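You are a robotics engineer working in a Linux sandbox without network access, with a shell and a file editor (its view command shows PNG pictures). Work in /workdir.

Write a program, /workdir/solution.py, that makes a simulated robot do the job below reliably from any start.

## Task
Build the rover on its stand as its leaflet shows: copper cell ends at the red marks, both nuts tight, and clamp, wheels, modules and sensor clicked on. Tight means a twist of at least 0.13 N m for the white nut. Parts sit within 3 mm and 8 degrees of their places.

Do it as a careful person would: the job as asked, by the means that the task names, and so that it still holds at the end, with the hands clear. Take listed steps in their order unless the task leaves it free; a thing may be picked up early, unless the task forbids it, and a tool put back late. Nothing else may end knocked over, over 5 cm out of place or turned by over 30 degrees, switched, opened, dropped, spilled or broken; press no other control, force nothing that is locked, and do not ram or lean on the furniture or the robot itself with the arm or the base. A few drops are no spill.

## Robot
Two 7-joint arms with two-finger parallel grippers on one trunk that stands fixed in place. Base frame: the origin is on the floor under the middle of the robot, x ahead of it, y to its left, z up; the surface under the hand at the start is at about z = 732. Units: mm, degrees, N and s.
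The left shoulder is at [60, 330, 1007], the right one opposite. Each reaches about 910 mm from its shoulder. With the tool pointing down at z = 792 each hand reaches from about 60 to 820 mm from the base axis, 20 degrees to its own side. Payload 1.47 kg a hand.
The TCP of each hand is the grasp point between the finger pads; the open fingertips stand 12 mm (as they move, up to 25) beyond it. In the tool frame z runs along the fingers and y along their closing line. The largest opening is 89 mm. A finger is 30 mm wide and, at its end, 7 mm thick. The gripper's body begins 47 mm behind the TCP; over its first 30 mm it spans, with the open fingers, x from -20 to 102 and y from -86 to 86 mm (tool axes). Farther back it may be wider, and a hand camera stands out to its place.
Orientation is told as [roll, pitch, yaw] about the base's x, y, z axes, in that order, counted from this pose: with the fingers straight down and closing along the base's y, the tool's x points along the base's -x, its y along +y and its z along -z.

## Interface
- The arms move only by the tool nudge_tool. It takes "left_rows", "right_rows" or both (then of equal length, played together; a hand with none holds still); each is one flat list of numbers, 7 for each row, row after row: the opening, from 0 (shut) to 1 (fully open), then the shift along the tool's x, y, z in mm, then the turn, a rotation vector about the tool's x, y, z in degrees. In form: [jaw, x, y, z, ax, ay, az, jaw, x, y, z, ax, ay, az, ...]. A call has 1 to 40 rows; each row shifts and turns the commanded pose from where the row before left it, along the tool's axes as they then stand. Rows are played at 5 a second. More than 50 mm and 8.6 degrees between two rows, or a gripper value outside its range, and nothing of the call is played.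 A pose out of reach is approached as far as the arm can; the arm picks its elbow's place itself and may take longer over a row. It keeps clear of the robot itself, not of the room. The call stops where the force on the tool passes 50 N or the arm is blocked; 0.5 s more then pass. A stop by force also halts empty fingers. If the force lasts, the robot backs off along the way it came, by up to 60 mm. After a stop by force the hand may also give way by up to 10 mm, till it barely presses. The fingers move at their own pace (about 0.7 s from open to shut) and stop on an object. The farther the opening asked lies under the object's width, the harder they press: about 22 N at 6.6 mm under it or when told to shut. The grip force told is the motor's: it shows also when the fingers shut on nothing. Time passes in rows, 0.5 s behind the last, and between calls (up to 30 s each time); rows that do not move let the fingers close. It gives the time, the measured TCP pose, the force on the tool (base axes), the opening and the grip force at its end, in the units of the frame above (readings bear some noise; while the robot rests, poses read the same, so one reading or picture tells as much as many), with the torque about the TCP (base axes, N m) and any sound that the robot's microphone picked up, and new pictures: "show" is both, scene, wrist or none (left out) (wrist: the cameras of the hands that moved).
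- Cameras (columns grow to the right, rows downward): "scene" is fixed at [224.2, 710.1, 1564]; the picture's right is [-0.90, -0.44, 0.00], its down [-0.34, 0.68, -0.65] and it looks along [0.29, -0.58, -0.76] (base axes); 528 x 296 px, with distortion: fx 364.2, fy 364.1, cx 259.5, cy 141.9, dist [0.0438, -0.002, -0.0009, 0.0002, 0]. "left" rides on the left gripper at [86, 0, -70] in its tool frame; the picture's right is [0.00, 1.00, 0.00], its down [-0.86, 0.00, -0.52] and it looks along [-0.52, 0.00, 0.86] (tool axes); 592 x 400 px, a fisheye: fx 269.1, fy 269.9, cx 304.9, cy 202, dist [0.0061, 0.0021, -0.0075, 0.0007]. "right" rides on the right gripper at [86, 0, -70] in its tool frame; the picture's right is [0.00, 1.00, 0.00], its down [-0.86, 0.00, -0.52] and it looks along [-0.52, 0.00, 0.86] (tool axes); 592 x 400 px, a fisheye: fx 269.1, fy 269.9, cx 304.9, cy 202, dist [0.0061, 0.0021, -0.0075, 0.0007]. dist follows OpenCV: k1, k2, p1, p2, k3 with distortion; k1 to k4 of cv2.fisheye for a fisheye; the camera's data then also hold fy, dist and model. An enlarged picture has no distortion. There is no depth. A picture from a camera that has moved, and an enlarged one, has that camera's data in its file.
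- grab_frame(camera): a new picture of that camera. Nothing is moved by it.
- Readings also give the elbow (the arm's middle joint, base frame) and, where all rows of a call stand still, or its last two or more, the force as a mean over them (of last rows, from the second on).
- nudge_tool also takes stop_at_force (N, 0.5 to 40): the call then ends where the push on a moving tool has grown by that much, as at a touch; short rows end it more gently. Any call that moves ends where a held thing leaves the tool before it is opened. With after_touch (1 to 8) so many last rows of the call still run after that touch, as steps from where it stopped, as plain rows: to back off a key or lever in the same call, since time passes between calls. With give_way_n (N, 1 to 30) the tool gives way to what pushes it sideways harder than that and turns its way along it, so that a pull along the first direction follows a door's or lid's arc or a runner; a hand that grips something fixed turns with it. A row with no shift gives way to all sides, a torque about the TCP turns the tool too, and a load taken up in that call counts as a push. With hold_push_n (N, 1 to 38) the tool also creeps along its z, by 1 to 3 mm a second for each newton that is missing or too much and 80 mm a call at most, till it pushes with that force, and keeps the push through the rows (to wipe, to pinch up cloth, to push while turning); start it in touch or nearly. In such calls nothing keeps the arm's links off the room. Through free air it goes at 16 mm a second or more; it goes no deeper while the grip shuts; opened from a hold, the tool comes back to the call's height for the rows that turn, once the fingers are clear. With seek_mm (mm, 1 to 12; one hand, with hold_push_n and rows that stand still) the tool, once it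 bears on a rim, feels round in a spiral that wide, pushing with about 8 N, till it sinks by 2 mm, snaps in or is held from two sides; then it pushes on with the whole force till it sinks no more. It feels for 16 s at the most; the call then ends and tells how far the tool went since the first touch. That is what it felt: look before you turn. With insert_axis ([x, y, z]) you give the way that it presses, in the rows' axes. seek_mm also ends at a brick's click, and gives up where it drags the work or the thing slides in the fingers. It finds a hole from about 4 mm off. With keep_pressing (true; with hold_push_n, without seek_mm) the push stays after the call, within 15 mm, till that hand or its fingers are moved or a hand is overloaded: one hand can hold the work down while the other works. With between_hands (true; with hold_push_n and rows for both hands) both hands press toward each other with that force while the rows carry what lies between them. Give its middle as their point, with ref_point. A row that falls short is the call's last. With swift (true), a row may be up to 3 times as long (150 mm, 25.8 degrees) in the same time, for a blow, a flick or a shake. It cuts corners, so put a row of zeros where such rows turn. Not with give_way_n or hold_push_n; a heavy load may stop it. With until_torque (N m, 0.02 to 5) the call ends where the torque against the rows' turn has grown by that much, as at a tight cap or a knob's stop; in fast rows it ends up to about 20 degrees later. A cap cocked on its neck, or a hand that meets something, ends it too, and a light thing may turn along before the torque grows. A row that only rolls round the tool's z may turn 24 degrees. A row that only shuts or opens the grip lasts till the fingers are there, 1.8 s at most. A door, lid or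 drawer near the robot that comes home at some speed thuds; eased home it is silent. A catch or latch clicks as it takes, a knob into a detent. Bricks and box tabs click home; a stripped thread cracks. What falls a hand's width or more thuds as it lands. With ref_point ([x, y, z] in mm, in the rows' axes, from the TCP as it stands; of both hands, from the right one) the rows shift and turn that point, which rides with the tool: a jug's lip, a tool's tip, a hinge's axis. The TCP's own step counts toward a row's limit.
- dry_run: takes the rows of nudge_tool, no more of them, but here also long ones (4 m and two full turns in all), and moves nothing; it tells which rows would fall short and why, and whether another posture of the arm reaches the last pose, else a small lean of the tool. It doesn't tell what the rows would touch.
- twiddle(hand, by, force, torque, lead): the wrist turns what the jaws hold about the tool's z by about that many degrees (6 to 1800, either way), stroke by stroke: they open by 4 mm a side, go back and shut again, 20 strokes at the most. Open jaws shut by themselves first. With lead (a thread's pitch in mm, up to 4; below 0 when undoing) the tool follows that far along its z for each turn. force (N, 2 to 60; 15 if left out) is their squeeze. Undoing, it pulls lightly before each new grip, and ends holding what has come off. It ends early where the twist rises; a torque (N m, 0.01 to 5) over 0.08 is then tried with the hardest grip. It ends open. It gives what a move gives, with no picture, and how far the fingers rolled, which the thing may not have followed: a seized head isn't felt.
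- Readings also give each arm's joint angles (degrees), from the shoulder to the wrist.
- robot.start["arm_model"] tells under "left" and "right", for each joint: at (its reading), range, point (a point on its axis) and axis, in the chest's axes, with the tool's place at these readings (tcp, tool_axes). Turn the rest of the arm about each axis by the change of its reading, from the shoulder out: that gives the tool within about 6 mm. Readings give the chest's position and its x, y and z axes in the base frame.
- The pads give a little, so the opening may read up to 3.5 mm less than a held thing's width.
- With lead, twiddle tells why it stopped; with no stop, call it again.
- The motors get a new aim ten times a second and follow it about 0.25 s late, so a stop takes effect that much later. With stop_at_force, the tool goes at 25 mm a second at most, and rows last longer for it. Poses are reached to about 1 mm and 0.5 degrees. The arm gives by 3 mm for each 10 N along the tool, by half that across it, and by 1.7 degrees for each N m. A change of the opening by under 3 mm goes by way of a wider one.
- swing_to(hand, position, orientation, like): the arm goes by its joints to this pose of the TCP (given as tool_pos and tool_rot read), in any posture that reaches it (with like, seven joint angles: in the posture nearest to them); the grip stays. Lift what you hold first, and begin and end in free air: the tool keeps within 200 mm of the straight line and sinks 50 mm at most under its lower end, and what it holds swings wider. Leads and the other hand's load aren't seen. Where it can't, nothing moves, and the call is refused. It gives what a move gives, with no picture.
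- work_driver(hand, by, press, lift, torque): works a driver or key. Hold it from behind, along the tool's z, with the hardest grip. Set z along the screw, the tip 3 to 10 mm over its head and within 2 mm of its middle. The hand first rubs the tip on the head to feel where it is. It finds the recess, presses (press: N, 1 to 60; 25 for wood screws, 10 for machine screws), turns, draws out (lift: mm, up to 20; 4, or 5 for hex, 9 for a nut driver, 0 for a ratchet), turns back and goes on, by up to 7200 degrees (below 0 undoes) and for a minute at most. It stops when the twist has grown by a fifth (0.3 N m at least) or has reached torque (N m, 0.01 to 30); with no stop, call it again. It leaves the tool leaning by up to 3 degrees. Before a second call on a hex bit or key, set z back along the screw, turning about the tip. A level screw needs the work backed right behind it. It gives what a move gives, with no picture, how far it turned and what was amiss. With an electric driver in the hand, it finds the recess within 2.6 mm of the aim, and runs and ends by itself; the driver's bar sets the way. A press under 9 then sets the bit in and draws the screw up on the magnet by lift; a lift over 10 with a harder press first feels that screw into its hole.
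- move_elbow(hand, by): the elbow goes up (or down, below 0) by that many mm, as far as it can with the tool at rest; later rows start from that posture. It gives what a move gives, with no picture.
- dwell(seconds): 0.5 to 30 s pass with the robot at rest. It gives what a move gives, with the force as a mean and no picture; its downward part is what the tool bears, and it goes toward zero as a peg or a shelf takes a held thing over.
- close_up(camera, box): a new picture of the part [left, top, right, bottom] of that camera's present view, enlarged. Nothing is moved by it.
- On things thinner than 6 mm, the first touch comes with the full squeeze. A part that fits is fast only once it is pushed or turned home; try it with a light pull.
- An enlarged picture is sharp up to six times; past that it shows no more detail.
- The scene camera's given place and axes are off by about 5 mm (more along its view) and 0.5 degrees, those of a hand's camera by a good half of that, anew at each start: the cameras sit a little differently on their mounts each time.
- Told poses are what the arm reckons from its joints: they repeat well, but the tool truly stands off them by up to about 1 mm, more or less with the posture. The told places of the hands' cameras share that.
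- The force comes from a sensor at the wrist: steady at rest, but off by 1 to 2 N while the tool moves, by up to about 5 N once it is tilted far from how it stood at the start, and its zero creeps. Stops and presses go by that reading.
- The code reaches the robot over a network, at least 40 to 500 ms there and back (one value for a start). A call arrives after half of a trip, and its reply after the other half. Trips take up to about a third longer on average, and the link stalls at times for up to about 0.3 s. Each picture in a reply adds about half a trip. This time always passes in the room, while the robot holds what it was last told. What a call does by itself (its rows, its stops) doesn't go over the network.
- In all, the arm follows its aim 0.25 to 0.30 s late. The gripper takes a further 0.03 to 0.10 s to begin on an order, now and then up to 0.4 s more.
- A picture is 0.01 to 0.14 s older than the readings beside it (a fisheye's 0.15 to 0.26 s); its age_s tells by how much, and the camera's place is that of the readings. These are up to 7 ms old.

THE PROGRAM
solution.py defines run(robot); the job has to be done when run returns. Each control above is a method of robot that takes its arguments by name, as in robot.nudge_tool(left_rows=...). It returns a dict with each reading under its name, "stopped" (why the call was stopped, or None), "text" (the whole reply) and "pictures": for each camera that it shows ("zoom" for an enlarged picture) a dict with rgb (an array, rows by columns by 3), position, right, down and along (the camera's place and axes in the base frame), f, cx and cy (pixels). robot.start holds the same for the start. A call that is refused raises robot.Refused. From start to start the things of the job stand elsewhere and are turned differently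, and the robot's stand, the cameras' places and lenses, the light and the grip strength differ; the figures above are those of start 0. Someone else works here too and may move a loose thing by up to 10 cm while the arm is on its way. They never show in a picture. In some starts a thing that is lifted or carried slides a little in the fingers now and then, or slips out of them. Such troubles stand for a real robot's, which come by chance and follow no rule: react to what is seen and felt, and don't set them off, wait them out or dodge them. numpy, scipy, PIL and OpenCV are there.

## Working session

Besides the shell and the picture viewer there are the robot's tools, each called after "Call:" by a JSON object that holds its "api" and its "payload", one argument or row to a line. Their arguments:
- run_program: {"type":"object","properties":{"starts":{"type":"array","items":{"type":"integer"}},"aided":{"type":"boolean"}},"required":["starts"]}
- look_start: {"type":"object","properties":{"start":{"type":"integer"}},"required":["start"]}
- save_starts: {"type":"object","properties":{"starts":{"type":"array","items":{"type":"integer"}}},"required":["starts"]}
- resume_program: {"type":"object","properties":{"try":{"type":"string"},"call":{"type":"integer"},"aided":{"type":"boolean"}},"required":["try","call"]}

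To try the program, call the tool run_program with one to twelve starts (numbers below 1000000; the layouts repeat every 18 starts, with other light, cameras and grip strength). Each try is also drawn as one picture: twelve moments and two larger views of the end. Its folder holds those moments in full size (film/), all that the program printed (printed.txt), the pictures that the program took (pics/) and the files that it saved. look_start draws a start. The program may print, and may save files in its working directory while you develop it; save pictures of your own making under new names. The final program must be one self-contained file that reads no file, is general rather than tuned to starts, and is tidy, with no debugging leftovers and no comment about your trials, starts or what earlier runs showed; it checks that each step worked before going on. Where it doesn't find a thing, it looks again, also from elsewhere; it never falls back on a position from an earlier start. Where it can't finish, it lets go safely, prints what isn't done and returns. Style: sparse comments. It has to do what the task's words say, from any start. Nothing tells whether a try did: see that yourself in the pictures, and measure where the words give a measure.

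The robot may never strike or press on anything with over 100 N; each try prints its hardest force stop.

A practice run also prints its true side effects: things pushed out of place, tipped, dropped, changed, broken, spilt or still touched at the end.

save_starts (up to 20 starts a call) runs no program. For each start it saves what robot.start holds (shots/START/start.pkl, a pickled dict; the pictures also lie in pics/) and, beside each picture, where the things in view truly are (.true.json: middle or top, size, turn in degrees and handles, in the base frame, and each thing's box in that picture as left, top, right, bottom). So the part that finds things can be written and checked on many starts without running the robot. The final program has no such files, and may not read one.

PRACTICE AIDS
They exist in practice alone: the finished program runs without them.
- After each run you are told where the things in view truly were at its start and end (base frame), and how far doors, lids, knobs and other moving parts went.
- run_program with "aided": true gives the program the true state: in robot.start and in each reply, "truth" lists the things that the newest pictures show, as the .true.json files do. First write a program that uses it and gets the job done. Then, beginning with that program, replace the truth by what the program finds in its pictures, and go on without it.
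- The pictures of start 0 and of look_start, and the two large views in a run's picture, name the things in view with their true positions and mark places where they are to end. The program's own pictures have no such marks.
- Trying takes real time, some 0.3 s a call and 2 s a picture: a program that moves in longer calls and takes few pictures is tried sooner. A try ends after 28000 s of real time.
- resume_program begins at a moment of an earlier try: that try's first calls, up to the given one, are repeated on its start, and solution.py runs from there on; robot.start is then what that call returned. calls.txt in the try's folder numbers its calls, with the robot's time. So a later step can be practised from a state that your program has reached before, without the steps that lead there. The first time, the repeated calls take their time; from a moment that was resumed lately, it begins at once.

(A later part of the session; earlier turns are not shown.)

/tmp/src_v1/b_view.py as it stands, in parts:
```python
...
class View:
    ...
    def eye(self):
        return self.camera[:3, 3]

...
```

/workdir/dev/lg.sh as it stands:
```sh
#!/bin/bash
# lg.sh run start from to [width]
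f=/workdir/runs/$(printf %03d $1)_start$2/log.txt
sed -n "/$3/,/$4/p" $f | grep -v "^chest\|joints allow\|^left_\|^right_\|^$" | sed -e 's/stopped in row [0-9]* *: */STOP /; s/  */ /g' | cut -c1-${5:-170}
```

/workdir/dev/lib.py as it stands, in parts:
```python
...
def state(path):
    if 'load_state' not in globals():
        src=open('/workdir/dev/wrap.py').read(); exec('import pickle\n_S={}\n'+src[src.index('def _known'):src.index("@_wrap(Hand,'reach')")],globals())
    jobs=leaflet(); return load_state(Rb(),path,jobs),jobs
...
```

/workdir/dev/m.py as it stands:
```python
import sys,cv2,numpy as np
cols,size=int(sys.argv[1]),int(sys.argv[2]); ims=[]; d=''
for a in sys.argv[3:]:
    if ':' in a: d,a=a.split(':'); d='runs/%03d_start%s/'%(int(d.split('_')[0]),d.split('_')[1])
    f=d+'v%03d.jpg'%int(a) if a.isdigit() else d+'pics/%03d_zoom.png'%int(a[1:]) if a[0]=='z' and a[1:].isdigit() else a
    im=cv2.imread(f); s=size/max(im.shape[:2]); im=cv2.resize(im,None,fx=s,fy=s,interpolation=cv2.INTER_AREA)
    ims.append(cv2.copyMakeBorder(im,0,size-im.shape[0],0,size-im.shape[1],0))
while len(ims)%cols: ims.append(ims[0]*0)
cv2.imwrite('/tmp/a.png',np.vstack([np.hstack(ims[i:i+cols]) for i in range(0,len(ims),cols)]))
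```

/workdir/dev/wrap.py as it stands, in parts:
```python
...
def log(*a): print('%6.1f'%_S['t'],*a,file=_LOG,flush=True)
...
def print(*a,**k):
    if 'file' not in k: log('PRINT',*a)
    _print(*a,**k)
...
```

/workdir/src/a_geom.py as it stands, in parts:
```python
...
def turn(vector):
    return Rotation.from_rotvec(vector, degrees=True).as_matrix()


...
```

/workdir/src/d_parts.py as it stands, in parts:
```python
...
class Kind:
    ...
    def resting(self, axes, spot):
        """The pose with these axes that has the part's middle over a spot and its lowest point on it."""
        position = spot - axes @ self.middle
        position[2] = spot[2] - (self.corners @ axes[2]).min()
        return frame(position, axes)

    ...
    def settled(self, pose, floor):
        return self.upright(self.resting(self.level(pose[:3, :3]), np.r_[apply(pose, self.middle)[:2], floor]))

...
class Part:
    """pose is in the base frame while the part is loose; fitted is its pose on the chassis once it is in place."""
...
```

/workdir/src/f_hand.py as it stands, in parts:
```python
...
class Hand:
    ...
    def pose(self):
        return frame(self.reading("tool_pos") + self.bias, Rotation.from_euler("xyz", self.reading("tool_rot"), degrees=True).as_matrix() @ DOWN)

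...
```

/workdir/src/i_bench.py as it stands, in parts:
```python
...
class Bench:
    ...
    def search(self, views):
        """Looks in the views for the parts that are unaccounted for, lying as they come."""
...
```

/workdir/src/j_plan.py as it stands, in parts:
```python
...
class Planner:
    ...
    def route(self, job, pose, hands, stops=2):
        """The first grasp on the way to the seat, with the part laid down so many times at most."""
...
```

View /tmp/a.png

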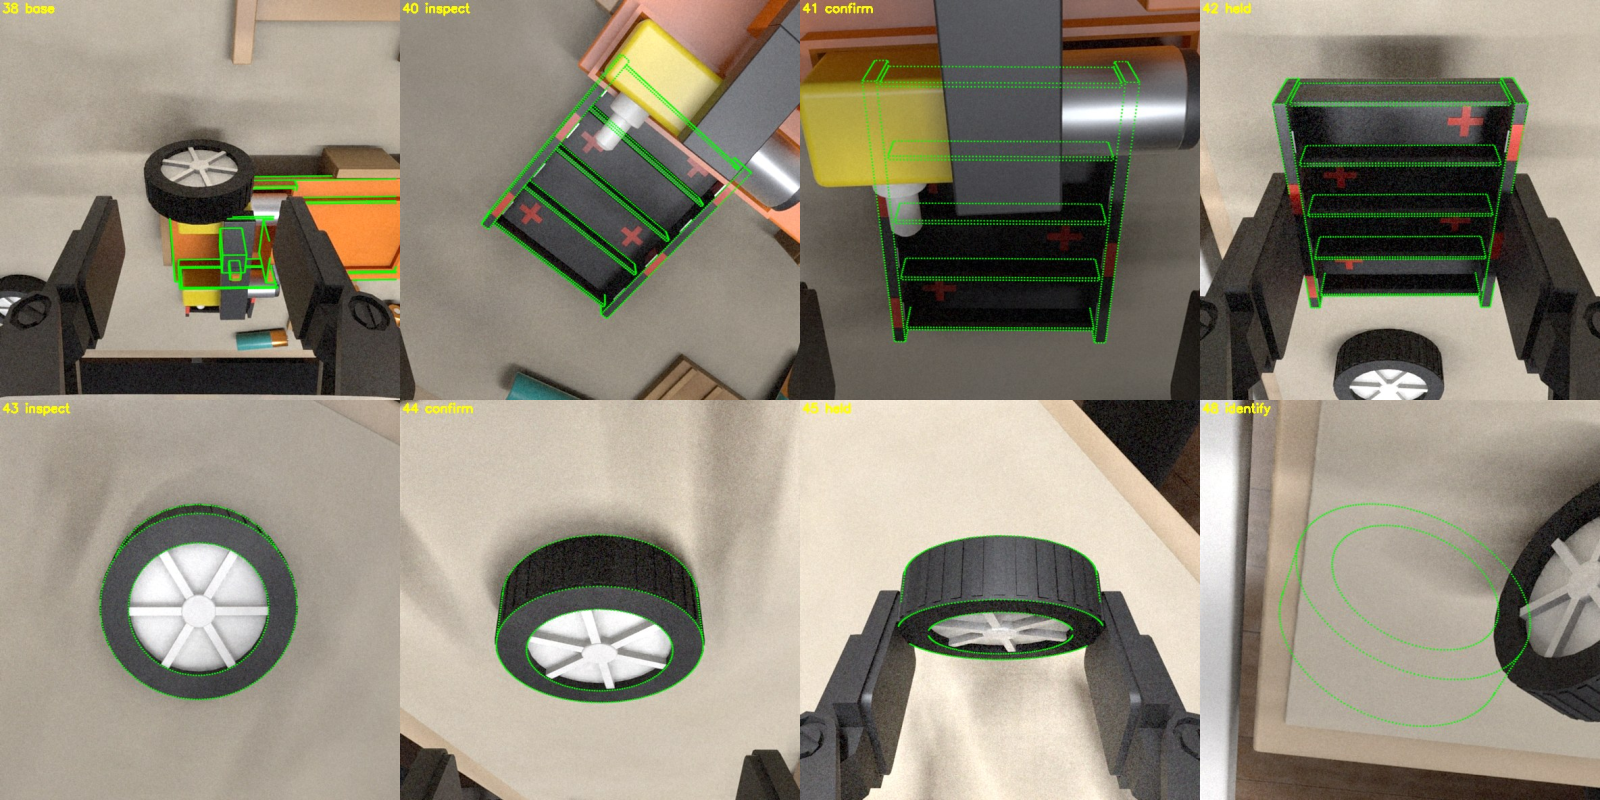

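```bash
cd /workdir && dev/lg.sh 16 19 "===== sensor" "cannot be" 200; python3 dev/m.py 4 400 16_19:114 115 117 118; cat > dev/t22.py <<'E'
exec(open('/workdir/dev/lib.py').read())
b,jobs=state(sorted(glob.glob('runs/016_start18/state_*.gz'),key=lambda f:int(f.split('_')[-1][:-3]))[0])
for h in b.hands: h.setbacks=[]
b.parts=[]; rng=np.random.default_rng(0); done=set()
for job in jobs:
    k=job.kind
    if k.name in done or (sys.argv[1:] and k.name not in sys.argv[1:]): continue
    done.add(k.name)
    if job.base: job.base.part=Part(job.base.kind,np.eye(4)); job.base.part.fitted=job.base.seat
    for face in k.faces:
        out=[]; t=time.time()
        for spot in ((450,-120),(600,300),(640,-80)):
            p=Part(k,k.resting(turn(Z*rng.uniform(0,360))@face,np.array([*spot,b.floor]))); b.parts=[p]; seq=[]
            for n in range(4):
                g=b.route(job,p,b.hands)
                if g is None: seq.append('X'); break
                if g.goal is None: seq.append('fit%.0f'%g.cost); break
                lean=lambda T:round(np.degrees(np.arctan2(T[2,0],-T[2,2])))
                seq.append('w%.0f:%d>%d'%(g.width,lean(g.pose@g.grip),lean(g.goal@g.grip))); p.pose=k.settled(g.goal,b.floor)
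            out.append(' '.join(seq))
        print(k.name,face[2],'|'.join(out),'%.0fs'%(time.time()-t),flush=True)
E
python3 dev/t22.py
```

```text
1072.5 ===== sensor #425 cpu 53 rss 339
1078.2 inspect sensor [ 779.42 -286.41 746.34] up [-0. 0. 1.] moved [1.8 7.4] [0.63, 0.64] v114
1078.2 PICK #427 sensor right cost 2.7 w 44 open 57 lean 12 
1081.3 confirm [-0.16 0.41 -0.03 -0. -0.05 -0.1 ] [0.62, 0.61, 0.64] v115
1085.0 #431 nudge stop_=5 [ 776.2 -287.2 768.8] F [ 0.2 -0.2 -0.1] gap 56.7 | 
1087.7 picked gap 44.0 force 25.6
1090.5 #434 nudge [ 690.6 -223.1 855.4] F [ 0.6 -0.6 -0.3] gap 34.0 | STOP the held thing left the tool
1090.5 REACH [-87.73 65.26 -18.93 -0.07 0.25 47.13] [ 602.89 -157.38 836.07] [ -2. 32.8 11.7 94.4 1.1 43.3 -37.2] (array([[ 9.63, 26. , 4.92, 106.06, 13.35, 46.04, -85.98]]), array([0.])) [261.9, -325
stopped in row 11 (right hand): the held thing left the tool; the commanded pose is now the measured one
1090.5 PRINT sensor: the sensor slipped out of the fingers
1095.6 FIND sensor v116
1106.7 IDENTIFY True sensor [ 781.43 -255.17 738.76] up [ 1. -0. -0.01] v118
1106.7 PRINT sensor: the sensor cannot be brought to its seat
motor [0. 0. 1.] w64:-30>45 fit0|w64:-20>55 fit0|w64:45>-30 fit0 2s
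motor [1. 0. 0.] w18:0>0 w18:-20>55 fit0|w18:50>-25 fit0|w18:50>-25 fit0 4s
motor [-1.  0.  0.] w18:45>-30 fit0|w18:-10>65 fit0|w18:-20>55 fit0 2s
motor [0. 1. 0.] w18:-20>55 w18:-20>55 fit0|w18:-20>55 w18:60>-15 fit0|w18:-10>65 w18:-30>45 fit1 7s
motor [-0. -1.  0.] fit0|fit0|fit1 0s
motor [ 0.88  0.   -0.48] w22:0>-28 w18:-20>55 fit0|w22:0>28 w18:-20>55 fit0|w22:-10>18 w18:-10>65 fit0 6s
motor [-0.3   0.12 -0.94] w22:0>57 w18:-20>55 fit0|w22:0>57 w18:-20>55 fit0|w22:-10>47 w18:60>-15 fit0 9s
motor [-0.3  -0.12 -0.94] w22:0>57 w18:-20>55 fit0|w22:0>57 w18:-20>55 fit0|w22:0>57 w18:60>-15 fit0 9s
clamp [0. 0. 1.] fit2|fit0|fit1 0s
clamp [ 0.  0. -1.] X|X|X 2s
clamp [1. 0. 0.] X|X|X 2s
wheel [0. 0. 1.] w56:60>-30 fit0|w56:-30>60 fit0|w56:60>-30 fit0 3s
wheel [ 0.  0. -1.] w56:60>-30 fit0|w56:-30>60 fit0|w56:-30>60 fit0 3s
wheel [-0.92  0.38 -0.  ] fit1|fit1|fit0 0s
holder [0. 0. 1.] fit0|fit0|fit1 0s
holder [ 0.  0. -1.] w58:-30>60 fit1|w58:-30>60 fit0|w58:-30>60 fit0 4s
holder [0. 1. 0.] w73:0>0 w73:65>-25 fit0|w73:65>-25 fit0|w73:65>-25 fit0 3s
cell [0. 0. 1.] fit0|fit0|fit1 0s
cell [0. 1. 0.] w14:60>-30 fit0|w14:60>-30 fit0|w14:60>-30 fit0 2s
deck [0. 0. 1.] fit0|fit1|fit1 0s
deck [ 0.  0. -1.] w56:-25>65 fit0|w56:-25>65 fit0|w56:-30>60 fit0 3s
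nut [0. 0. 1.] fit0|fit0|fit1 0s
nut [ 0.  0. -1.] X|X|X 3s
nut [1. 0. 0.] X|X|X 2s
nut [-0.68  0.09  0.73] w21:45>2 fit0|w21:-10>33 fit0|w21:15>-28 fit0 3s
driver [0. 0. 1.] fit0|fit0|fit1 0s
driver [ 0.  0. -1.] X|X|X 6s
driver [-0.    0.74 -0.67] X|X|X 2s
driver [-0.98  0.   -0.22] X|X|X 2s
driver [ 0.78 -0.    0.63] w36:45>-6 fit0|w36:45>-6 fit0|w36:50>-1 fit0 2s
controller [0. 0. 1.] fit0|fit0|fit1 0s
controller [ 0.  0. -1.] X|X|X 2s
controller [1. 0. 0.] w36:0>0 w36:-25>65 fit1|w36:0>0 w36:-25>65 fit0|w36:-25>65 fit1 4s
controller [-0.71  0.   -0.7 ] X|X|X 2s
controller [ 0.78 -0.    0.63] w36:45>-6 fit0|w36:50>-1 fit0|w36:30>-21 fit0 2s
sensor [0. 0. 1.] fit0|fit0|fit1 0s
sensor [1. 0. 0.] X|X|X 0s
sensor [-1.  0.  0.] w44:-30>60 fit0|w44:55>-35 fit0|w44:-10>-10 w44:-30>60 fit0 4s
sensor [-0.23  0.   -0.97] X|w44:60>-16 w44:-30>60 fit0|w44:-20>56 w44:-30>60 fit0 5s
```

View /tmp/a.png

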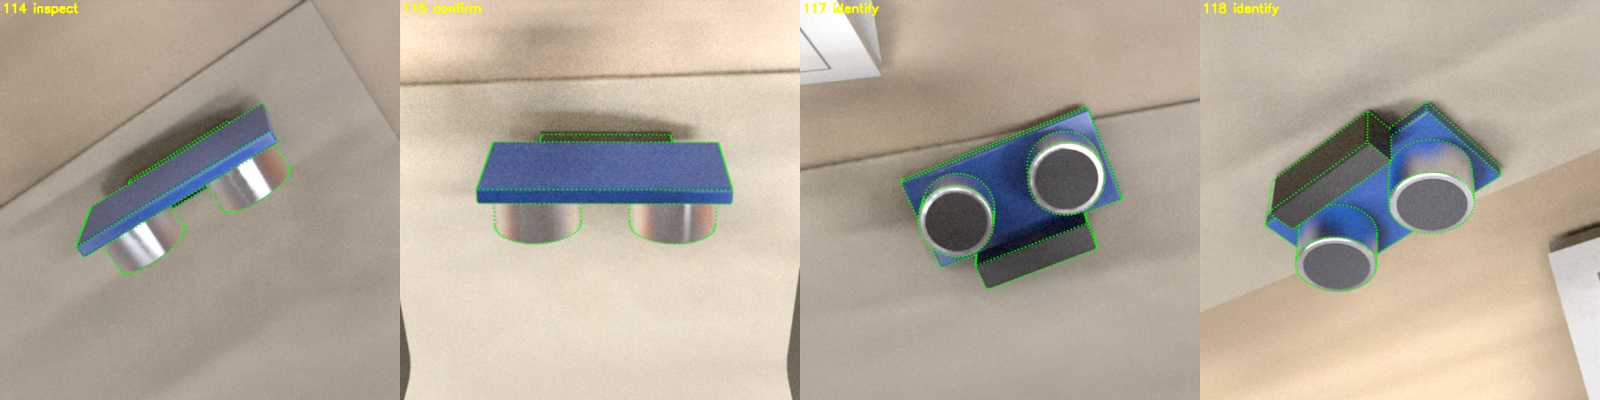

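```bash
cd /workdir && cp -r src old/src_v2 && python3 - <<'E'
import glob,re,collections,numpy as np
Q=collections.defaultdict(list)
for f in glob.glob('runs/01[56]_start*/log.txt'):
    if 'start22' in f: continue
    job=''
    for l in open(f):
        m=re.search(r'===== (.*) #',l)
        if m: job=re.sub(r'left |right |rear |front | \d','',m[1])
        m=re.search(r' (base|held|inspect|SEATED|confirm) .*\[([\d., ]+)\] v\d+',l)
        if m: Q[m[1],job].append(max(float(x) for x in m[2].split(',')))
for w in ('base','held','inspect','confirm','SEATED'):
    print(w,' '.join('%s %.2f/%.2f'%(j,min(v),np.median(v)) for (k,j),v in Q.items() if k==w))
E
cat dev/t11.py; grep -h bearings runs/01[56]_start*/log.txt | sed 's/.*\] \[\(1.*\|0.9.*\)\]$/\1/' | tr '\n' ';'
```

```text
base motor 0.54/0.67 clamp 0.52/0.66 wheel 0.53/0.70 holder 0.49/0.69 cell 0.43/0.69 deck 0.53/0.67 nut 0.51/0.73 driver 0.62/0.68 controller 0.56/0.72 sensor 0.61/0.74
held motor 0.53/0.66 clamp 0.65/0.73 wheel 0.45/0.72 holder 0.49/0.56 cell 0.63/0.77 deck 0.52/0.59 nut 0.66/0.79 driver 0.64/0.70 controller 0.55/0.68 sensor 0.60/0.71
inspect motor 0.54/0.66 clamp 0.06/0.86 wheel 0.10/0.76 holder 0.69/0.80 cell 0.68/0.78 deck 0.60/0.70 nut 0.76/0.87 driver 0.72/0.81 controller 0.75/0.81 sensor 0.63/0.71  0.11/0.26
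confirm motor 0.58/0.72 clamp 0.89/0.94 wheel 0.52/0.76 holder 0.65/0.75 cell 0.77/0.85 deck 0.61/0.70 nut 0.71/0.85 driver 0.76/0.85 controller 0.80/0.88 sensor 0.64/0.72
SEATED motor 0.62/0.70 clamp 0.76/0.85 wheel 0.45/0.66 holder 0.48/0.60 cell 0.61/0.72 deck 0.51/0.65 nut 0.70/0.82 driver 0.76/0.80 controller 0.80/0.84 sensor 0.71/0.75
exec(open('/workdir/dev/lib.py').read())
M=L('dev/mounts.pkl'); B=L('dev/balances.pkl')
class Rb: pass
def offline(s,cls):
    d=D(s); r=Rb(); r.start=L(f'shots/{s}/start.pkl'); b=cls(r)
    for h in b.hands: h.mount,h.chassis=M[s,h.name]; h.balance=B[s,h.name]
    b.hand=b.hands[0]; vs=[mkview(d[f'survey_{h}{k}'],M[s,h][0],B[s,h]) for h in ('left','right') for k in range(4)]
    b.room=Room(Plan(vs,b.chassis[:3,3]-Z*26,(400,520),2.)); b.search(vs)
    for p in b.parts: b.room.forget(p.kind.shape,p.pose,p.kind.rest==0)
    return b,r
if __name__=='__main__':
  for s in map(int,sys.argv[1:]):
    b,r=offline(s,Builder)
    print('start',s,b.chassis[:3,3],len(b.parts)); t0=time.time(); out=[]
    for job in leaflet():
        for k in range(6):
            try: part,plan,g=b.choose(job)
            except Trouble as e: out.append(job.name+' NONE'); part=b.loose(job.kind)[0]; break
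            b.hand=g.hand; lean=lambda T:np.degrees(np.arctan2(T[2,0],-T[2,2]))
            if g.goal is None: out.append('%s %s%.1f'%(job.name[:7],g.hand.name[0],g.cost)); break
            out.append('[%s%s %.1f %.0f>%.0f by %.0f]'%('ASIDE '+part.kind.name+' ' if plan==b.aside else '',g.hand.name[0],g.cost,lean(g.pose@g.grip),lean(g.goal@g.grip),np.linalg.norm(g.goal[:2,3]-g.pose[:2,3]))); part.pose=part.kind.settled(g.goal,b.room.floor)
        part.fitted=inverse(b.chassis)@b.seat_of(job); job.part=part
    print('  ','; '.join(out),'%.1fs'%(time.time()-t0))
1.05 1.   0.95;1.06 1.   0.91;1.04 1.   0.98;1.01 1.   0.97;1.01 1.   0.96;1.04 1.   0.93;1.03 1.   0.91;1.06 1.   0.89;1.12 1.   0.82;1.03 1.   0.89;1.   1.   0.96;1.03 1.   0.94;1.02 1.   0.98;1.04 1.   0.95;1.08 1.   0.94;1.07 1.   0.94;1.06 1.   0.95;1.02 1.   0.96;1.04 1.   0.98;1.04 1.   0.92;1.12 1.   0.82;1.14 1.   0.83;1.   1.   0.92;1.04 1.   0.91;
```

```bash
cd /workdir && ls && wc -l src/*.py && cat src/a_geom.py src/b_view.py
```

```text
__pycache__
dev
old
pics
runs
shots
solution.py
src
start0
  223 src/a_geom.py
   99 src/b_view.py
   92 src/c_edge.py
   47 src/c_match.py
  192 src/d_parts.py
   60 src/e_arm.py
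  184 src/f_hand.py
   82 src/g_room.py
  161 src/h_eyes.py
  279 src/i_bench.py
  183 src/j_plan.py
  188 src/k_work.py
  132 src/l_build.py
 1922 total
"""Builds the rover kit on its stand. Parts are found by fitting solid models to hand-camera pictures."""
import itertools
from functools import lru_cache, partial, reduce

import cv2
import numpy as np
from scipy import ndimage
from scipy.optimize import least_squares
from scipy.spatial import ConvexHull
from scipy.spatial.transform import Rotation

# ---------------------------------------------------------------- geometry (mm, degrees)

X, Y, Z = np.eye(3)
DOWN = np.diag([-1.0, 1.0, -1.0])


def unit(v):
    return v / np.maximum(np.linalg.norm(v, axis=-1, keepdims=True), 1e-9)


def turn(vector):
    return Rotation.from_rotvec(vector, degrees=True).as_matrix()


def turn_of(matrix):
    return Rotation.from_matrix(matrix).as_rotvec(degrees=True)


def frame(position=(0, 0, 0), axes=None):
    T = np.eye(4)
    T[:3, 3] = position
    if axes is not None:
        T[:3, :3] = axes
    return T


def inverse(T):
    return frame(-T[:3, :3].T @ T[:3, 3], T[:3, :3].T)


def apply(T, points):
    return np.asarray(points, float) @ T[:3, :3].T + T[:3, 3]


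def shifted(T, by):
    return frame(T[:3, 3] + by, T[:3, :3])


def turned(T, vector, about=None):
    about = T[:3, 3] if about is None else about
    R = turn(vector)
    return frame(about + R @ (T[:3, 3] - about), R @ T[:3, :3])


def moved(T, twist):
    return turned(shifted(T, twist[:3]), twist[3:])


def twist_between(A, B):
    return np.r_[B[:3, 3] - A[:3, 3], turn_of(B[:3, :3] @ A[:3, :3].T)]


def apart(A, B):
    return np.linalg.norm(A[:3, 3] - B[:3, 3]), np.linalg.norm(turn_of(A[:3, :3].T @ B[:3, :3]))


def heading(v):
    return np.degrees(np.arctan2(v[1], v[0]))


def hand_axes(yaw, lean=0.0):
    """Fingers down at lean 0; a positive lean raises the camera's side."""
    return turn(Z * yaw) @ turn(Y * lean) @ DOWN


def split_yaw(tool):
    """A tool's orientation as a yaw after a tilt."""
    _, _, z, w = Rotation.from_matrix(tool[:3, :3] @ DOWN).as_quat()
    yaw = 2 * np.degrees(np.arctan2(z, w))
    return yaw, turn_of(turn(-Z * yaw) @ tool[:3, :3] @ DOWN)


def angle(u, v):
    return np.degrees(np.arccos(np.clip(u @ v, -1, 1)))


def onto(u, v):
    """The smallest turn that takes one direction to another."""
    axis = np.cross(u, v)
    if np.linalg.norm(axis) < 1e-6:
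        axis = np.cross(u, np.eye(3)[np.argmin(np.abs(u))])
    return turn(unit(axis) * angle(u, v))


def surface(boxes, spacing):
    points = []
    for lo, hi in boxes:
        grid = np.stack(np.meshgrid(*[np.linspace(a, b, int((b - a) / spacing + 0.8) + 1) for a, b in zip(lo, hi)]), -1).reshape(-1, 3)
        points.append(grid[((grid == lo) | (grid == hi)).any(1)])
    return np.vstack(points)


class Shape:
    """Boxes and cylinders, with marks that only show as edges."""

    def __init__(self):
        self.boxes, self.rods, self.lines, self.rings, self.fillets = [], [], [], [], []

    def box(self, x, y, z, tint, edges=True, fillet=0.0):
        lo, hi = np.sort(np.array([x, y, z], float), axis=1).T
        self.boxes.append((lo + 0.3 * fillet, hi - 0.3 * fillet, tint))
        lo, hi = lo + fillet, hi - fillet
        for k in range(3 * edges):
            for a, b in itertools.product((lo, hi), repeat=2):
                p, q = lo.copy(), hi.copy()
                p[k - 1] = q[k - 1] = a[k - 1]
                p[k - 2] = q[k - 2] = b[k - 2]
                if fillet:
                    self.fillets.append((k, (p + q) / 2, fillet, (q - p)[k] / 2, tint))
                else:
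                    self.lines.append((p, q))
        return self

    def rod(self, axis, centre, radius, length, tint):
        centre = np.array(centre, float)
        self.rods.append((axis, centre, radius, length / 2, tint))
        for side in (-0.5, 0.5):
            self.ring(axis, centre + np.eye(3)[axis] * side * length, radius)
        return self

    def ring(self, axis, centre, radius):
        self.rings.append((axis, np.array(centre, float), radius))
        return self

    def outline(self, x, y, z):
        corners = np.array([(x[0], y[0], z), (x[1], y[0], z), (x[1], y[1], z), (x[0], y[1], z)], float)
        self.lines += [(corners[k - 1], corners[k]) for k in range(4)]
        return self

    def pocket(self, x, y, inner, wall, floor, top, bevel, tint):
        def span(grow):
            return (x - inner[0] / 2 - grow, x + inner[0] / 2 + grow), (y - inner[1] / 2 - grow, y + inner[1] / 2 + grow)

        (ox, oy), (ix, iy) = span(wall), span(bevel)
        for k in (0, 1):
            self.box((ox[k], ix[k]), oy, (floor, top), tint, False).box(ox, (oy[k], iy[k]), (floor, top), tint, False)
        self.lines += [(np.array([a, b, floor]), np.array([a, b, top])) for a in ox for b in oy]
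        return self.outline(ox, oy, floor).outline(ox, oy, top).outline(ix, iy, top)

    def bounds(self):
        half = [np.where(np.arange(3) == axis, h, r) for axis, _, r, h, _ in self.rods]
        return ([(lo, hi) for lo, hi, _ in self.boxes]
                + [(rod[1] - h, rod[1] + h) for rod, h in zip(self.rods, half)])

    def extent(self):
        lo, hi = zip(*self.bounds())
        return np.min(lo, 0), np.max(hi, 0)

    def centroid(self):
        lo, hi = np.array(self.bounds()).transpose(1, 0, 2)
        return np.average((lo + hi) / 2, axis=0, weights=(hi - lo).prod(1))

    def edge_points(self, eye, step):
        lines = list(self.lines)
        for axis, centre, radius, half, _ in self.rods + self.fillets:
            along = np.eye(3)[axis]
            out = (eye - centre) * (1 - along)
            cos = min(radius / max(np.linalg.norm(out), 1e-6), 1.0)
            for side in (-1, 1):
                p = centre + radius * (unit(out) * cos + side * np.cross(along, unit(out)) * np.sqrt(1 - cos ** 2))
                lines.append((p - half * along, p + half * along))
        points, tangents = [], []
        for p, q in lines:
            n = int(np.linalg.norm(q - p) / step + 0.37)
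            points.append(p + (np.arange(n)[:, None] + 0.5) / max(n, 1) * (q - p))
            tangents.append(np.tile(unit(q - p), (n, 1)))
        for axis, centre, radius in self.rings:
            a = np.linspace(0, 2 * np.pi, max(16, int(6.3 * radius / step + 0.37)), endpoint=False)[:, None]
            u, v = np.eye(3)[axis - 2], np.eye(3)[axis - 1]
            points.append(centre + radius * (np.cos(a) * u + np.sin(a) * v))
            tangents.append(np.cos(a) * v - np.sin(a) * u)
        return np.vstack(points), np.vstack(tangents)

    def corners(self):
        """Points that span the shape's hull."""
        points = [np.array(list(itertools.product(*zip(lo, hi)))) for lo, hi, _ in self.boxes]
        a = np.radians(np.arange(0, 360, 15))[:, None]
        for axis, centre, radius, half, _ in self.rods:
            rim = centre + radius * (np.cos(a) * np.eye(3)[axis - 2] + np.sin(a) * np.eye(3)[axis - 1])
            points += [rim + side * half * np.eye(3)[axis] for side in (-1, 1)]
        return np.vstack(points)

    def cast(self, eye, points, grow=0.0):
        """Where the lines from eye to points first meet the shape (1 = at the point), and its tint there."""
        o = np.broadcast_to(eye, points.shape).T.astype(np.float32, order="C")
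        d = (points - eye).T.astype(np.float32, order="C")
        d[np.abs(d) < 1e-6] = 1e-6
        first, tints = np.full(len(points), np.inf, np.float32), np.full(len(points), -1)

        def slab(k, lo, hi):
            a, b = (float(lo - grow) - o[k]) / d[k], (float(hi + grow) - o[k]) / d[k]
            return np.minimum(a, b), np.maximum(a, b)

        def meet(tint, *spans):
            enter, leave = (reduce(pick, ends) for pick, ends in zip((np.maximum, np.minimum), zip(*spans)))
            hit = (enter < leave) & (enter > 0) & (enter < first)
            first[hit], tints[hit] = enter[hit], tint

        for lo, hi, tint in self.boxes:
            meet(tint, *(slab(k, lo[k], hi[k]) for k in range(3)))
        for k, centre, radius, half, tint in self.rods:
            u, v = o[k - 1] - float(centre[k - 1]), o[k - 2] - float(centre[k - 2])
            square = d[k - 1] ** 2 + d[k - 2] ** 2
            mid = -(d[k - 1] * u + d[k - 2] * v) / square
            miss = (d[k - 1] * v - d[k - 2] * u) ** 2 / square
            reach = np.sqrt(np.maximum((radius + grow) ** 2 - miss, 0) / square)
            meet(tint, (mid - reach, mid + reach), slab(k, centre[k] - half, centre[k] + half))
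        return first, tints


def both(half):
    return -half, half


# ---------------------------------------------------------------- pictures

MAT, TABLE, DARK, WHITE, STEEL, ORANGE, COPPER, RED, YELLOW, GREEN, TEAL, BLUE, PURPLE = range(13)
HUES = {ORANGE: (15, 8, 0.45), COPPER: (25, 9, 0.55), RED: (0, 11, 0.3), YELLOW: (50, 10, 0.38),
        GREEN: (128, 26, 0.13), TEAL: (178, 18, 0.25), BLUE: (228, 14, 0.2), PURPLE: (259, 14, 0.2)}
MAT_COLOUR = np.float32([1.09, 1.01, 0.89])


def ramp(x, low, high):
    return np.clip((x - low) / (high - low), 0, 1)


def chroma(colours):
    r, g, b = np.moveaxis(colours, -1, 0)
    light = (r + g + b) / 3
    return light, (r - (g + b) / 2) / (light + 0.1), 0.866 * (g - b) / (light + 0.1)


def classify(colours):
    """How well colours match each tint, from 0 to 1; white is neutral and the mat's lightness is 1."""
    light, a, b = chroma(colours)
    depth, hue = np.hypot(a, b), np.degrees(np.arctan2(b, a))
    out = np.zeros((13,) + light.shape, np.float32)
    for tint, (middle, spread, least) in HUES.items():
        out[tint] = ramp(depth, 0.6 * least, 1.2 * least) * ramp(np.abs((hue - middle + 180) % 360 - 180), 1.8 * spread, 0.7 * spread)
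    warm, aside, lit = 0.79 * a + 0.61 * b, np.abs(0.79 * b - 0.61 * a), ramp(light, 0.35, 0.55)
    out[MAT] = lit * ramp(np.hypot(warm - 0.155, aside), 0.07, 0.035)
    out[TABLE] = lit * ramp(warm, 0.07, 0.11) * ramp(warm, 0.45, 0.35) * ramp(aside - 0.15 * warm, 0.06, 0.03)
    out[DARK] = ramp(light - 0.25 * ramp(depth, 0.1, 0.04), 0.55, 0.35) * ramp(depth, 0.5, 0.3)
    out[WHITE] = ramp(light, 0.6, 1.05) * ramp(depth, 0.12, 0.06)
    out[STEEL] = ramp(depth, 0.4, 0.25) * (1 - 0.7 * out[MAT])
    return out


def even_out(rgb, balance):
    """The picture with its colour cast removed and the mat brought to lightness 1 all over."""
    image = rgb.astype(np.float32) / balance
    small = cv2.resize(image, None, fx=0.125, fy=0.125, interpolation=cv2.INTER_AREA)
    level = max(np.percentile(small.mean(2), 70), 10.0)
    weight = classify(small / level)[MAT] ** 2
    if weight.mean() > 0.05:
        level = (weight * small.mean(2)).sum() / weight.sum()
    local = (cv2.GaussianBlur(weight * small.mean(2), (0, 0), 6) + 0.02 * level) / (cv2.GaussianBlur(weight, (0, 0), 6) + 0.02)
    return image / cv2.resize(np.float32(local), image.shape[1::-1])[..., None]


def project(lens, camera, points):
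    x, y, z = np.moveaxis((points - camera[:3, 3]) @ camera[:3, :3], -1, 0)
    if lens.get("model") == "fisheye":
        r = np.maximum(np.hypot(x, y), 1e-9)
        t = np.arctan2(r, z)
        scale = t * np.polyval([*lens["dist"][::-1], 1], t * t) / r
    else:
        scale = 1 / np.maximum(z, 1e-3)
    return np.stack([lens["cx"] + lens["f"] * x * scale, lens["cy"] + lens.get("fy", lens["f"]) * y * scale], -1)


class View:
    """A picture with its camera's pose (columns: right, down, along) and the things in the hand that cover part of it."""

    def __init__(self, picture, camera, balance, covers=()):
        self.lens = {k: v for k, v in picture.items() if k != "rgb"}
        self.image = even_out(picture["rgb"], balance)
        self.camera, self.covers = camera, list(covers)

    @property
    def eye(self):
        return self.camera[:3, 3]

    def project(self, points):
        return project(self.lens, self.camera, points)

    def shows(self, points, margin=6):
        u, v = np.moveaxis(self.project(points), -1, 0)
        rows, columns = self.image.shape[:2]
        inside = (u > margin) & (v > margin) & (u < columns - margin) & (v < rows - margin)
        return inside & (unit(points - self.eye) @ self.camera[:3, 2] > 0.52)

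    def hides(self, points, others=()):
        hidden = np.zeros(len(points), bool)
        for shapes, grow in ((self.covers, 0.8), (others, -0.05)):
            for shape, pose in shapes:
                back = inverse(pose)
                hidden |= shape.cast(apply(back, self.eye), apply(back, points), grow)[0] < 1
        return hidden

    def pixel_size(self, points):
        return np.median(np.linalg.norm(points - self.eye, axis=-1)) / self.lens["f"]

    def sample(self, points):
        uv = self.project(points).astype(np.float32)
        return cv2.remap(self.image, uv[..., 0], uv[..., 1], cv2.INTER_LINEAR, borderMode=cv2.BORDER_REPLICATE)


def told_camera(picture):
    axes = Rotation.from_matrix(np.column_stack([picture[k] for k in ("right", "down", "along")])).as_matrix()
    return frame(picture["position"], axes)
```

```bash
cd /workdir && cat src/c_edge.py src/c_match.py
```

```text
def visible_edges(shape, pose, view, step, others=()):
    """Edge points of a shape that a view shows, with their directions and the normals of their sight planes."""
    eye = apply(inverse(pose), view.eye)
    local, tangents = shape.edge_points(eye, step)
    points, tangents = apply(pose, local), tangents @ pose[:3, :3].T
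    normals = np.cross(tangents, unit(points - view.eye))
    keep = view.shows(points) & (np.linalg.norm(normals, axis=1) > 0.3)
    keep[keep] = shape.cast(eye, local[keep], -0.04)[0] > 1
    keep[keep] = ~view.hides(points[keep], others)
    return points[keep], tangents[keep], unit(normals[keep])


def edge_profiles(view, points, tangents, normals, width):
    pixel = view.pixel_size(points)
    step = max(0.6 * pixel, width / 30)
    offsets = np.arange(-int(width / step) - 3, int(width / step) + 4) * step
    colours = np.mean([view.sample((points + tangents * s * pixel)[:, None] + offsets[:, None] * normals[:, None])
                       for s in (-3, -1.5, 0, 1.5, 3)], axis=0)
    slope = ndimage.gaussian_filter1d(colours, 1.1, axis=1, order=1, mode="nearest")
    return offsets, np.linalg.norm(slope, axis=2) / (colours.mean(2) + 0.25)


def nearest_edges(offsets, strength, spread):
    """For each profile the offset of its likeliest edge, and how far to trust it."""
    a, b, c = strength[:, :-2], strength[:, 1:-1], strength[:, 2:]
    at = offsets[1:-1] + (offsets[1] - offsets[0]) * np.clip((a - c) / np.minimum(2 * (a - 2 * b + c), -1e-9), -0.5, 0.5)
    trust = np.where((b > a) & (b >= c), b ** 2 / (b ** 2 + 0.05 ** 2), 0) * np.exp(-0.5 * (at / spread) ** 2)
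    best = (np.arange(len(b)), (trust * b ** 0.3).argmax(1))
    return at[best], trust[best]


def freedoms(axes=np.eye(3), **spread):
    """Twists of one standard deviation along (x, y, z) and about (a, b, c) some axes, in the order given."""
    twists = np.kron(np.eye(2), axes.T)
    return np.array([twists["xyzabc".index(name)] * size for name, size in spread.items()])


def edge_motion(points, normals, pose, freedom):
    return np.hstack([normals, np.radians(np.cross(points - pose[:3, 3], normals))]) @ freedom.T


def search_edges(shape, pose, views, freedom, others):
    """The best match on a grid over the first three freedoms."""
    step = np.linalg.norm(np.ptp(shape.extent(), axis=0)) / 40
    seen = [(view, *visible_edges(shape, pose, view, step, others)) for view in views]
    seen = [(view, p, t, n, edge_motion(p, n, pose, freedom[:3])) for view, p, t, n in seen if len(p) > 5]
    if not seen:
        return np.zeros(3)
    reach = 2.5 * np.percentile(np.abs(np.vstack([s[4] for s in seen])), 85, axis=0)
    pitch = max(0.25, reach.prod() ** (1 / 3) / 11)
    grid = np.stack(np.meshgrid(*[np.linspace(-2.5, 2.5, 2 * int(r / pitch + 0.7) + 1) * (r > 0.3 * pitch) for r in reach]), -1).reshape(-1, 3)
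    score, count = np.zeros(len(grid)), 0
    for view, points, tangents, normals, motion in seen:
        offsets, strength = edge_profiles(view, points, tangents, normals, 1.5 * reach.max() + 1)
        spacing = offsets[1] - offsets[0]
        table = ndimage.gaussian_filter1d(strength ** 2 / (strength ** 2 + 0.06 ** 2), 0.4 * pitch / spacing, axis=1)
        table[:, [0, -1]] = np.median(table)
        index = np.clip(np.float32(grid) @ np.float32(motion.T / spacing) + np.float32(len(offsets) / 2), 0, len(offsets) - 1)
        score += np.float32(table).ravel()[index.astype(np.int32) + np.arange(len(points), dtype=np.int32) * len(offsets)].sum(1)
        count += len(points)
    return grid[np.argmax(score / count - 0.004 * (grid ** 2).sum(1))]


class Fit:
    """A shape's pose matched to the edges in some views. quality is the share of its edges that were found;

    evidence also grows with their number."""

    def __init__(self, shape, pose, views, freedom, others=(), search=True):
        u, step = np.zeros(len(freedom)), np.linalg.norm(np.ptp(shape.extent(), axis=0)) / 70
        if search:
            u[:3] = search_edges(shape, pose, views, freedom, others)
        self.quality, self.evidence, self.information = 0.0, 0.0, np.zeros((6, 6))
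        for spread in (0.9, 0.6, 0.45, 0.3, 0.25):
            self.pose = moved(pose, u @ freedom)
            rows = []
            for view in views:
                points, tangents, normals = visible_edges(shape, self.pose, view, step, others)
                if len(points) > 5:
                    width = max(spread, 0.8 * view.pixel_size(points))
                    gap, trust = nearest_edges(*edge_profiles(view, points, tangents, normals, 2.5 * width), width)
                    rows.append(np.column_stack([edge_motion(points, normals, self.pose, np.eye(6)), gap, trust, trust / width ** 2]))
            if not rows:
                return
            rows = np.vstack(rows)
            J, gap, weight = rows[:, :6], rows[:, 6], rows[:, 8] / 4
            self.quality, self.information = rows[:, 7].mean(), J.T @ (J * weight[:, None])
            self.evidence = (self.quality - 0.4) * len(rows)
            u += np.linalg.solve(freedom @ self.information @ freedom.T + np.eye(len(u)), freedom @ J.T @ (weight * gap) - u)
        self.pose = moved(pose, u @ freedom)


class Plan:
    """Tints on a level grid, blended from the views that see it steeply but without the lamp's glare."""

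    def __init__(self, views, centre, half, step, others=()):
        xs, ys = (np.arange(-int(h / step), int(h / step) + 1) * step for h in np.broadcast_to(half, 2))
        self.points = np.stack(np.broadcast_arrays(xs[:, None], ys, 0.0), -1) + centre
        self.step, self.eye = step, views[0].eye if len(views) == 1 else None
        self.tints, total = 0, 0
        for view in views:
            seen = view.shows(self.points)
            seen[seen] = ~view.hides(self.points[seen], others)
            distance = np.linalg.norm(view.eye - self.points, axis=-1)
            steep = (view.eye[2] - centre[2]) / distance
            weight = np.float32(seen * (300 / distance) ** 2 * steep ** 8 * (1 - 0.85 * steep ** 60))
            self.tints, total = self.tints + weight * classify(view.sample(self.points)), total + weight
        self.seen = total > 0
        self.tints = np.where(self.seen, self.tints / np.maximum(total, 1e-12), 0.3).astype(np.float32)

    def match(self, shape, poses):
        """For each grid point the best score of the shape shifted there from the grid's middle, and which pose gave it."""
        middle = self.points[len(self.points) // 2, self.points.shape[1] // 2]
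        tints = sorted({solid[-1] for solid in shape.boxes + shape.rods})
        layers = [self.tints[t] for t in tints] + [(1 - self.tints[[t for t in tints if t != STEEL]].max(0)) * (0.6 + 0.4 * self.tints[TABLE])]
        rim, scores = int(round(4 / self.step)), []
        for pose in poses:
            corners = apply(pose, shape.corners())
            if self.eye is not None:
                corners = self.eye + (corners - self.eye) * (middle[2] - self.eye[2]) / (corners[:, 2:] - self.eye[2])
            xs, ys = (np.arange(-n, n + 1) * self.step for n in (np.abs(corners - middle).max(0)[:2] / self.step).astype(int) + rim + 1)
            grid = (np.stack(np.broadcast_arrays(xs[:, None], ys, 0.0), -1) + middle).reshape(-1, 3)
            back = inverse(pose)
            drawn = shape.cast(apply(back, grid + 300 * Z if self.eye is None else self.eye), apply(back, grid))[1].reshape(len(xs), -1)
            masks = [drawn == t for t in tints] + [ndimage.binary_dilation(drawn >= 0, iterations=rim) & (drawn < 0)]
            shares = np.array([np.sqrt(m.sum()) * (0.5 if t == STEEL else 1) for m, t in zip(masks, tints)])
            shares = np.r_[0.65 * shares / shares.sum(), 0.35]
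            scores.append(np.exp(sum(share * np.log(0.03 + np.maximum(cv2.filter2D(layer, -1, np.float32(mask / mask.sum()), borderType=cv2.BORDER_CONSTANT), 0))
                                     for share, layer, mask in zip(shares, layers, masks) if share > 0)))
        return np.max(scores, 0), np.argmax(scores, 0)

    def erase(self, shape, pose):
        """Takes a known thing out, so that nothing else is found in it."""
        points, back = self.points.reshape(-1, 3), inverse(pose)
        near = np.linalg.norm(points - pose[:3, 3], axis=1) < 130
        near[near] = shape.cast(apply(back, points[near] + 300 * Z), apply(back, points[near]), 2.0)[1] >= 0
        self.tints[:, near.reshape(self.seen.shape)] = 0
```

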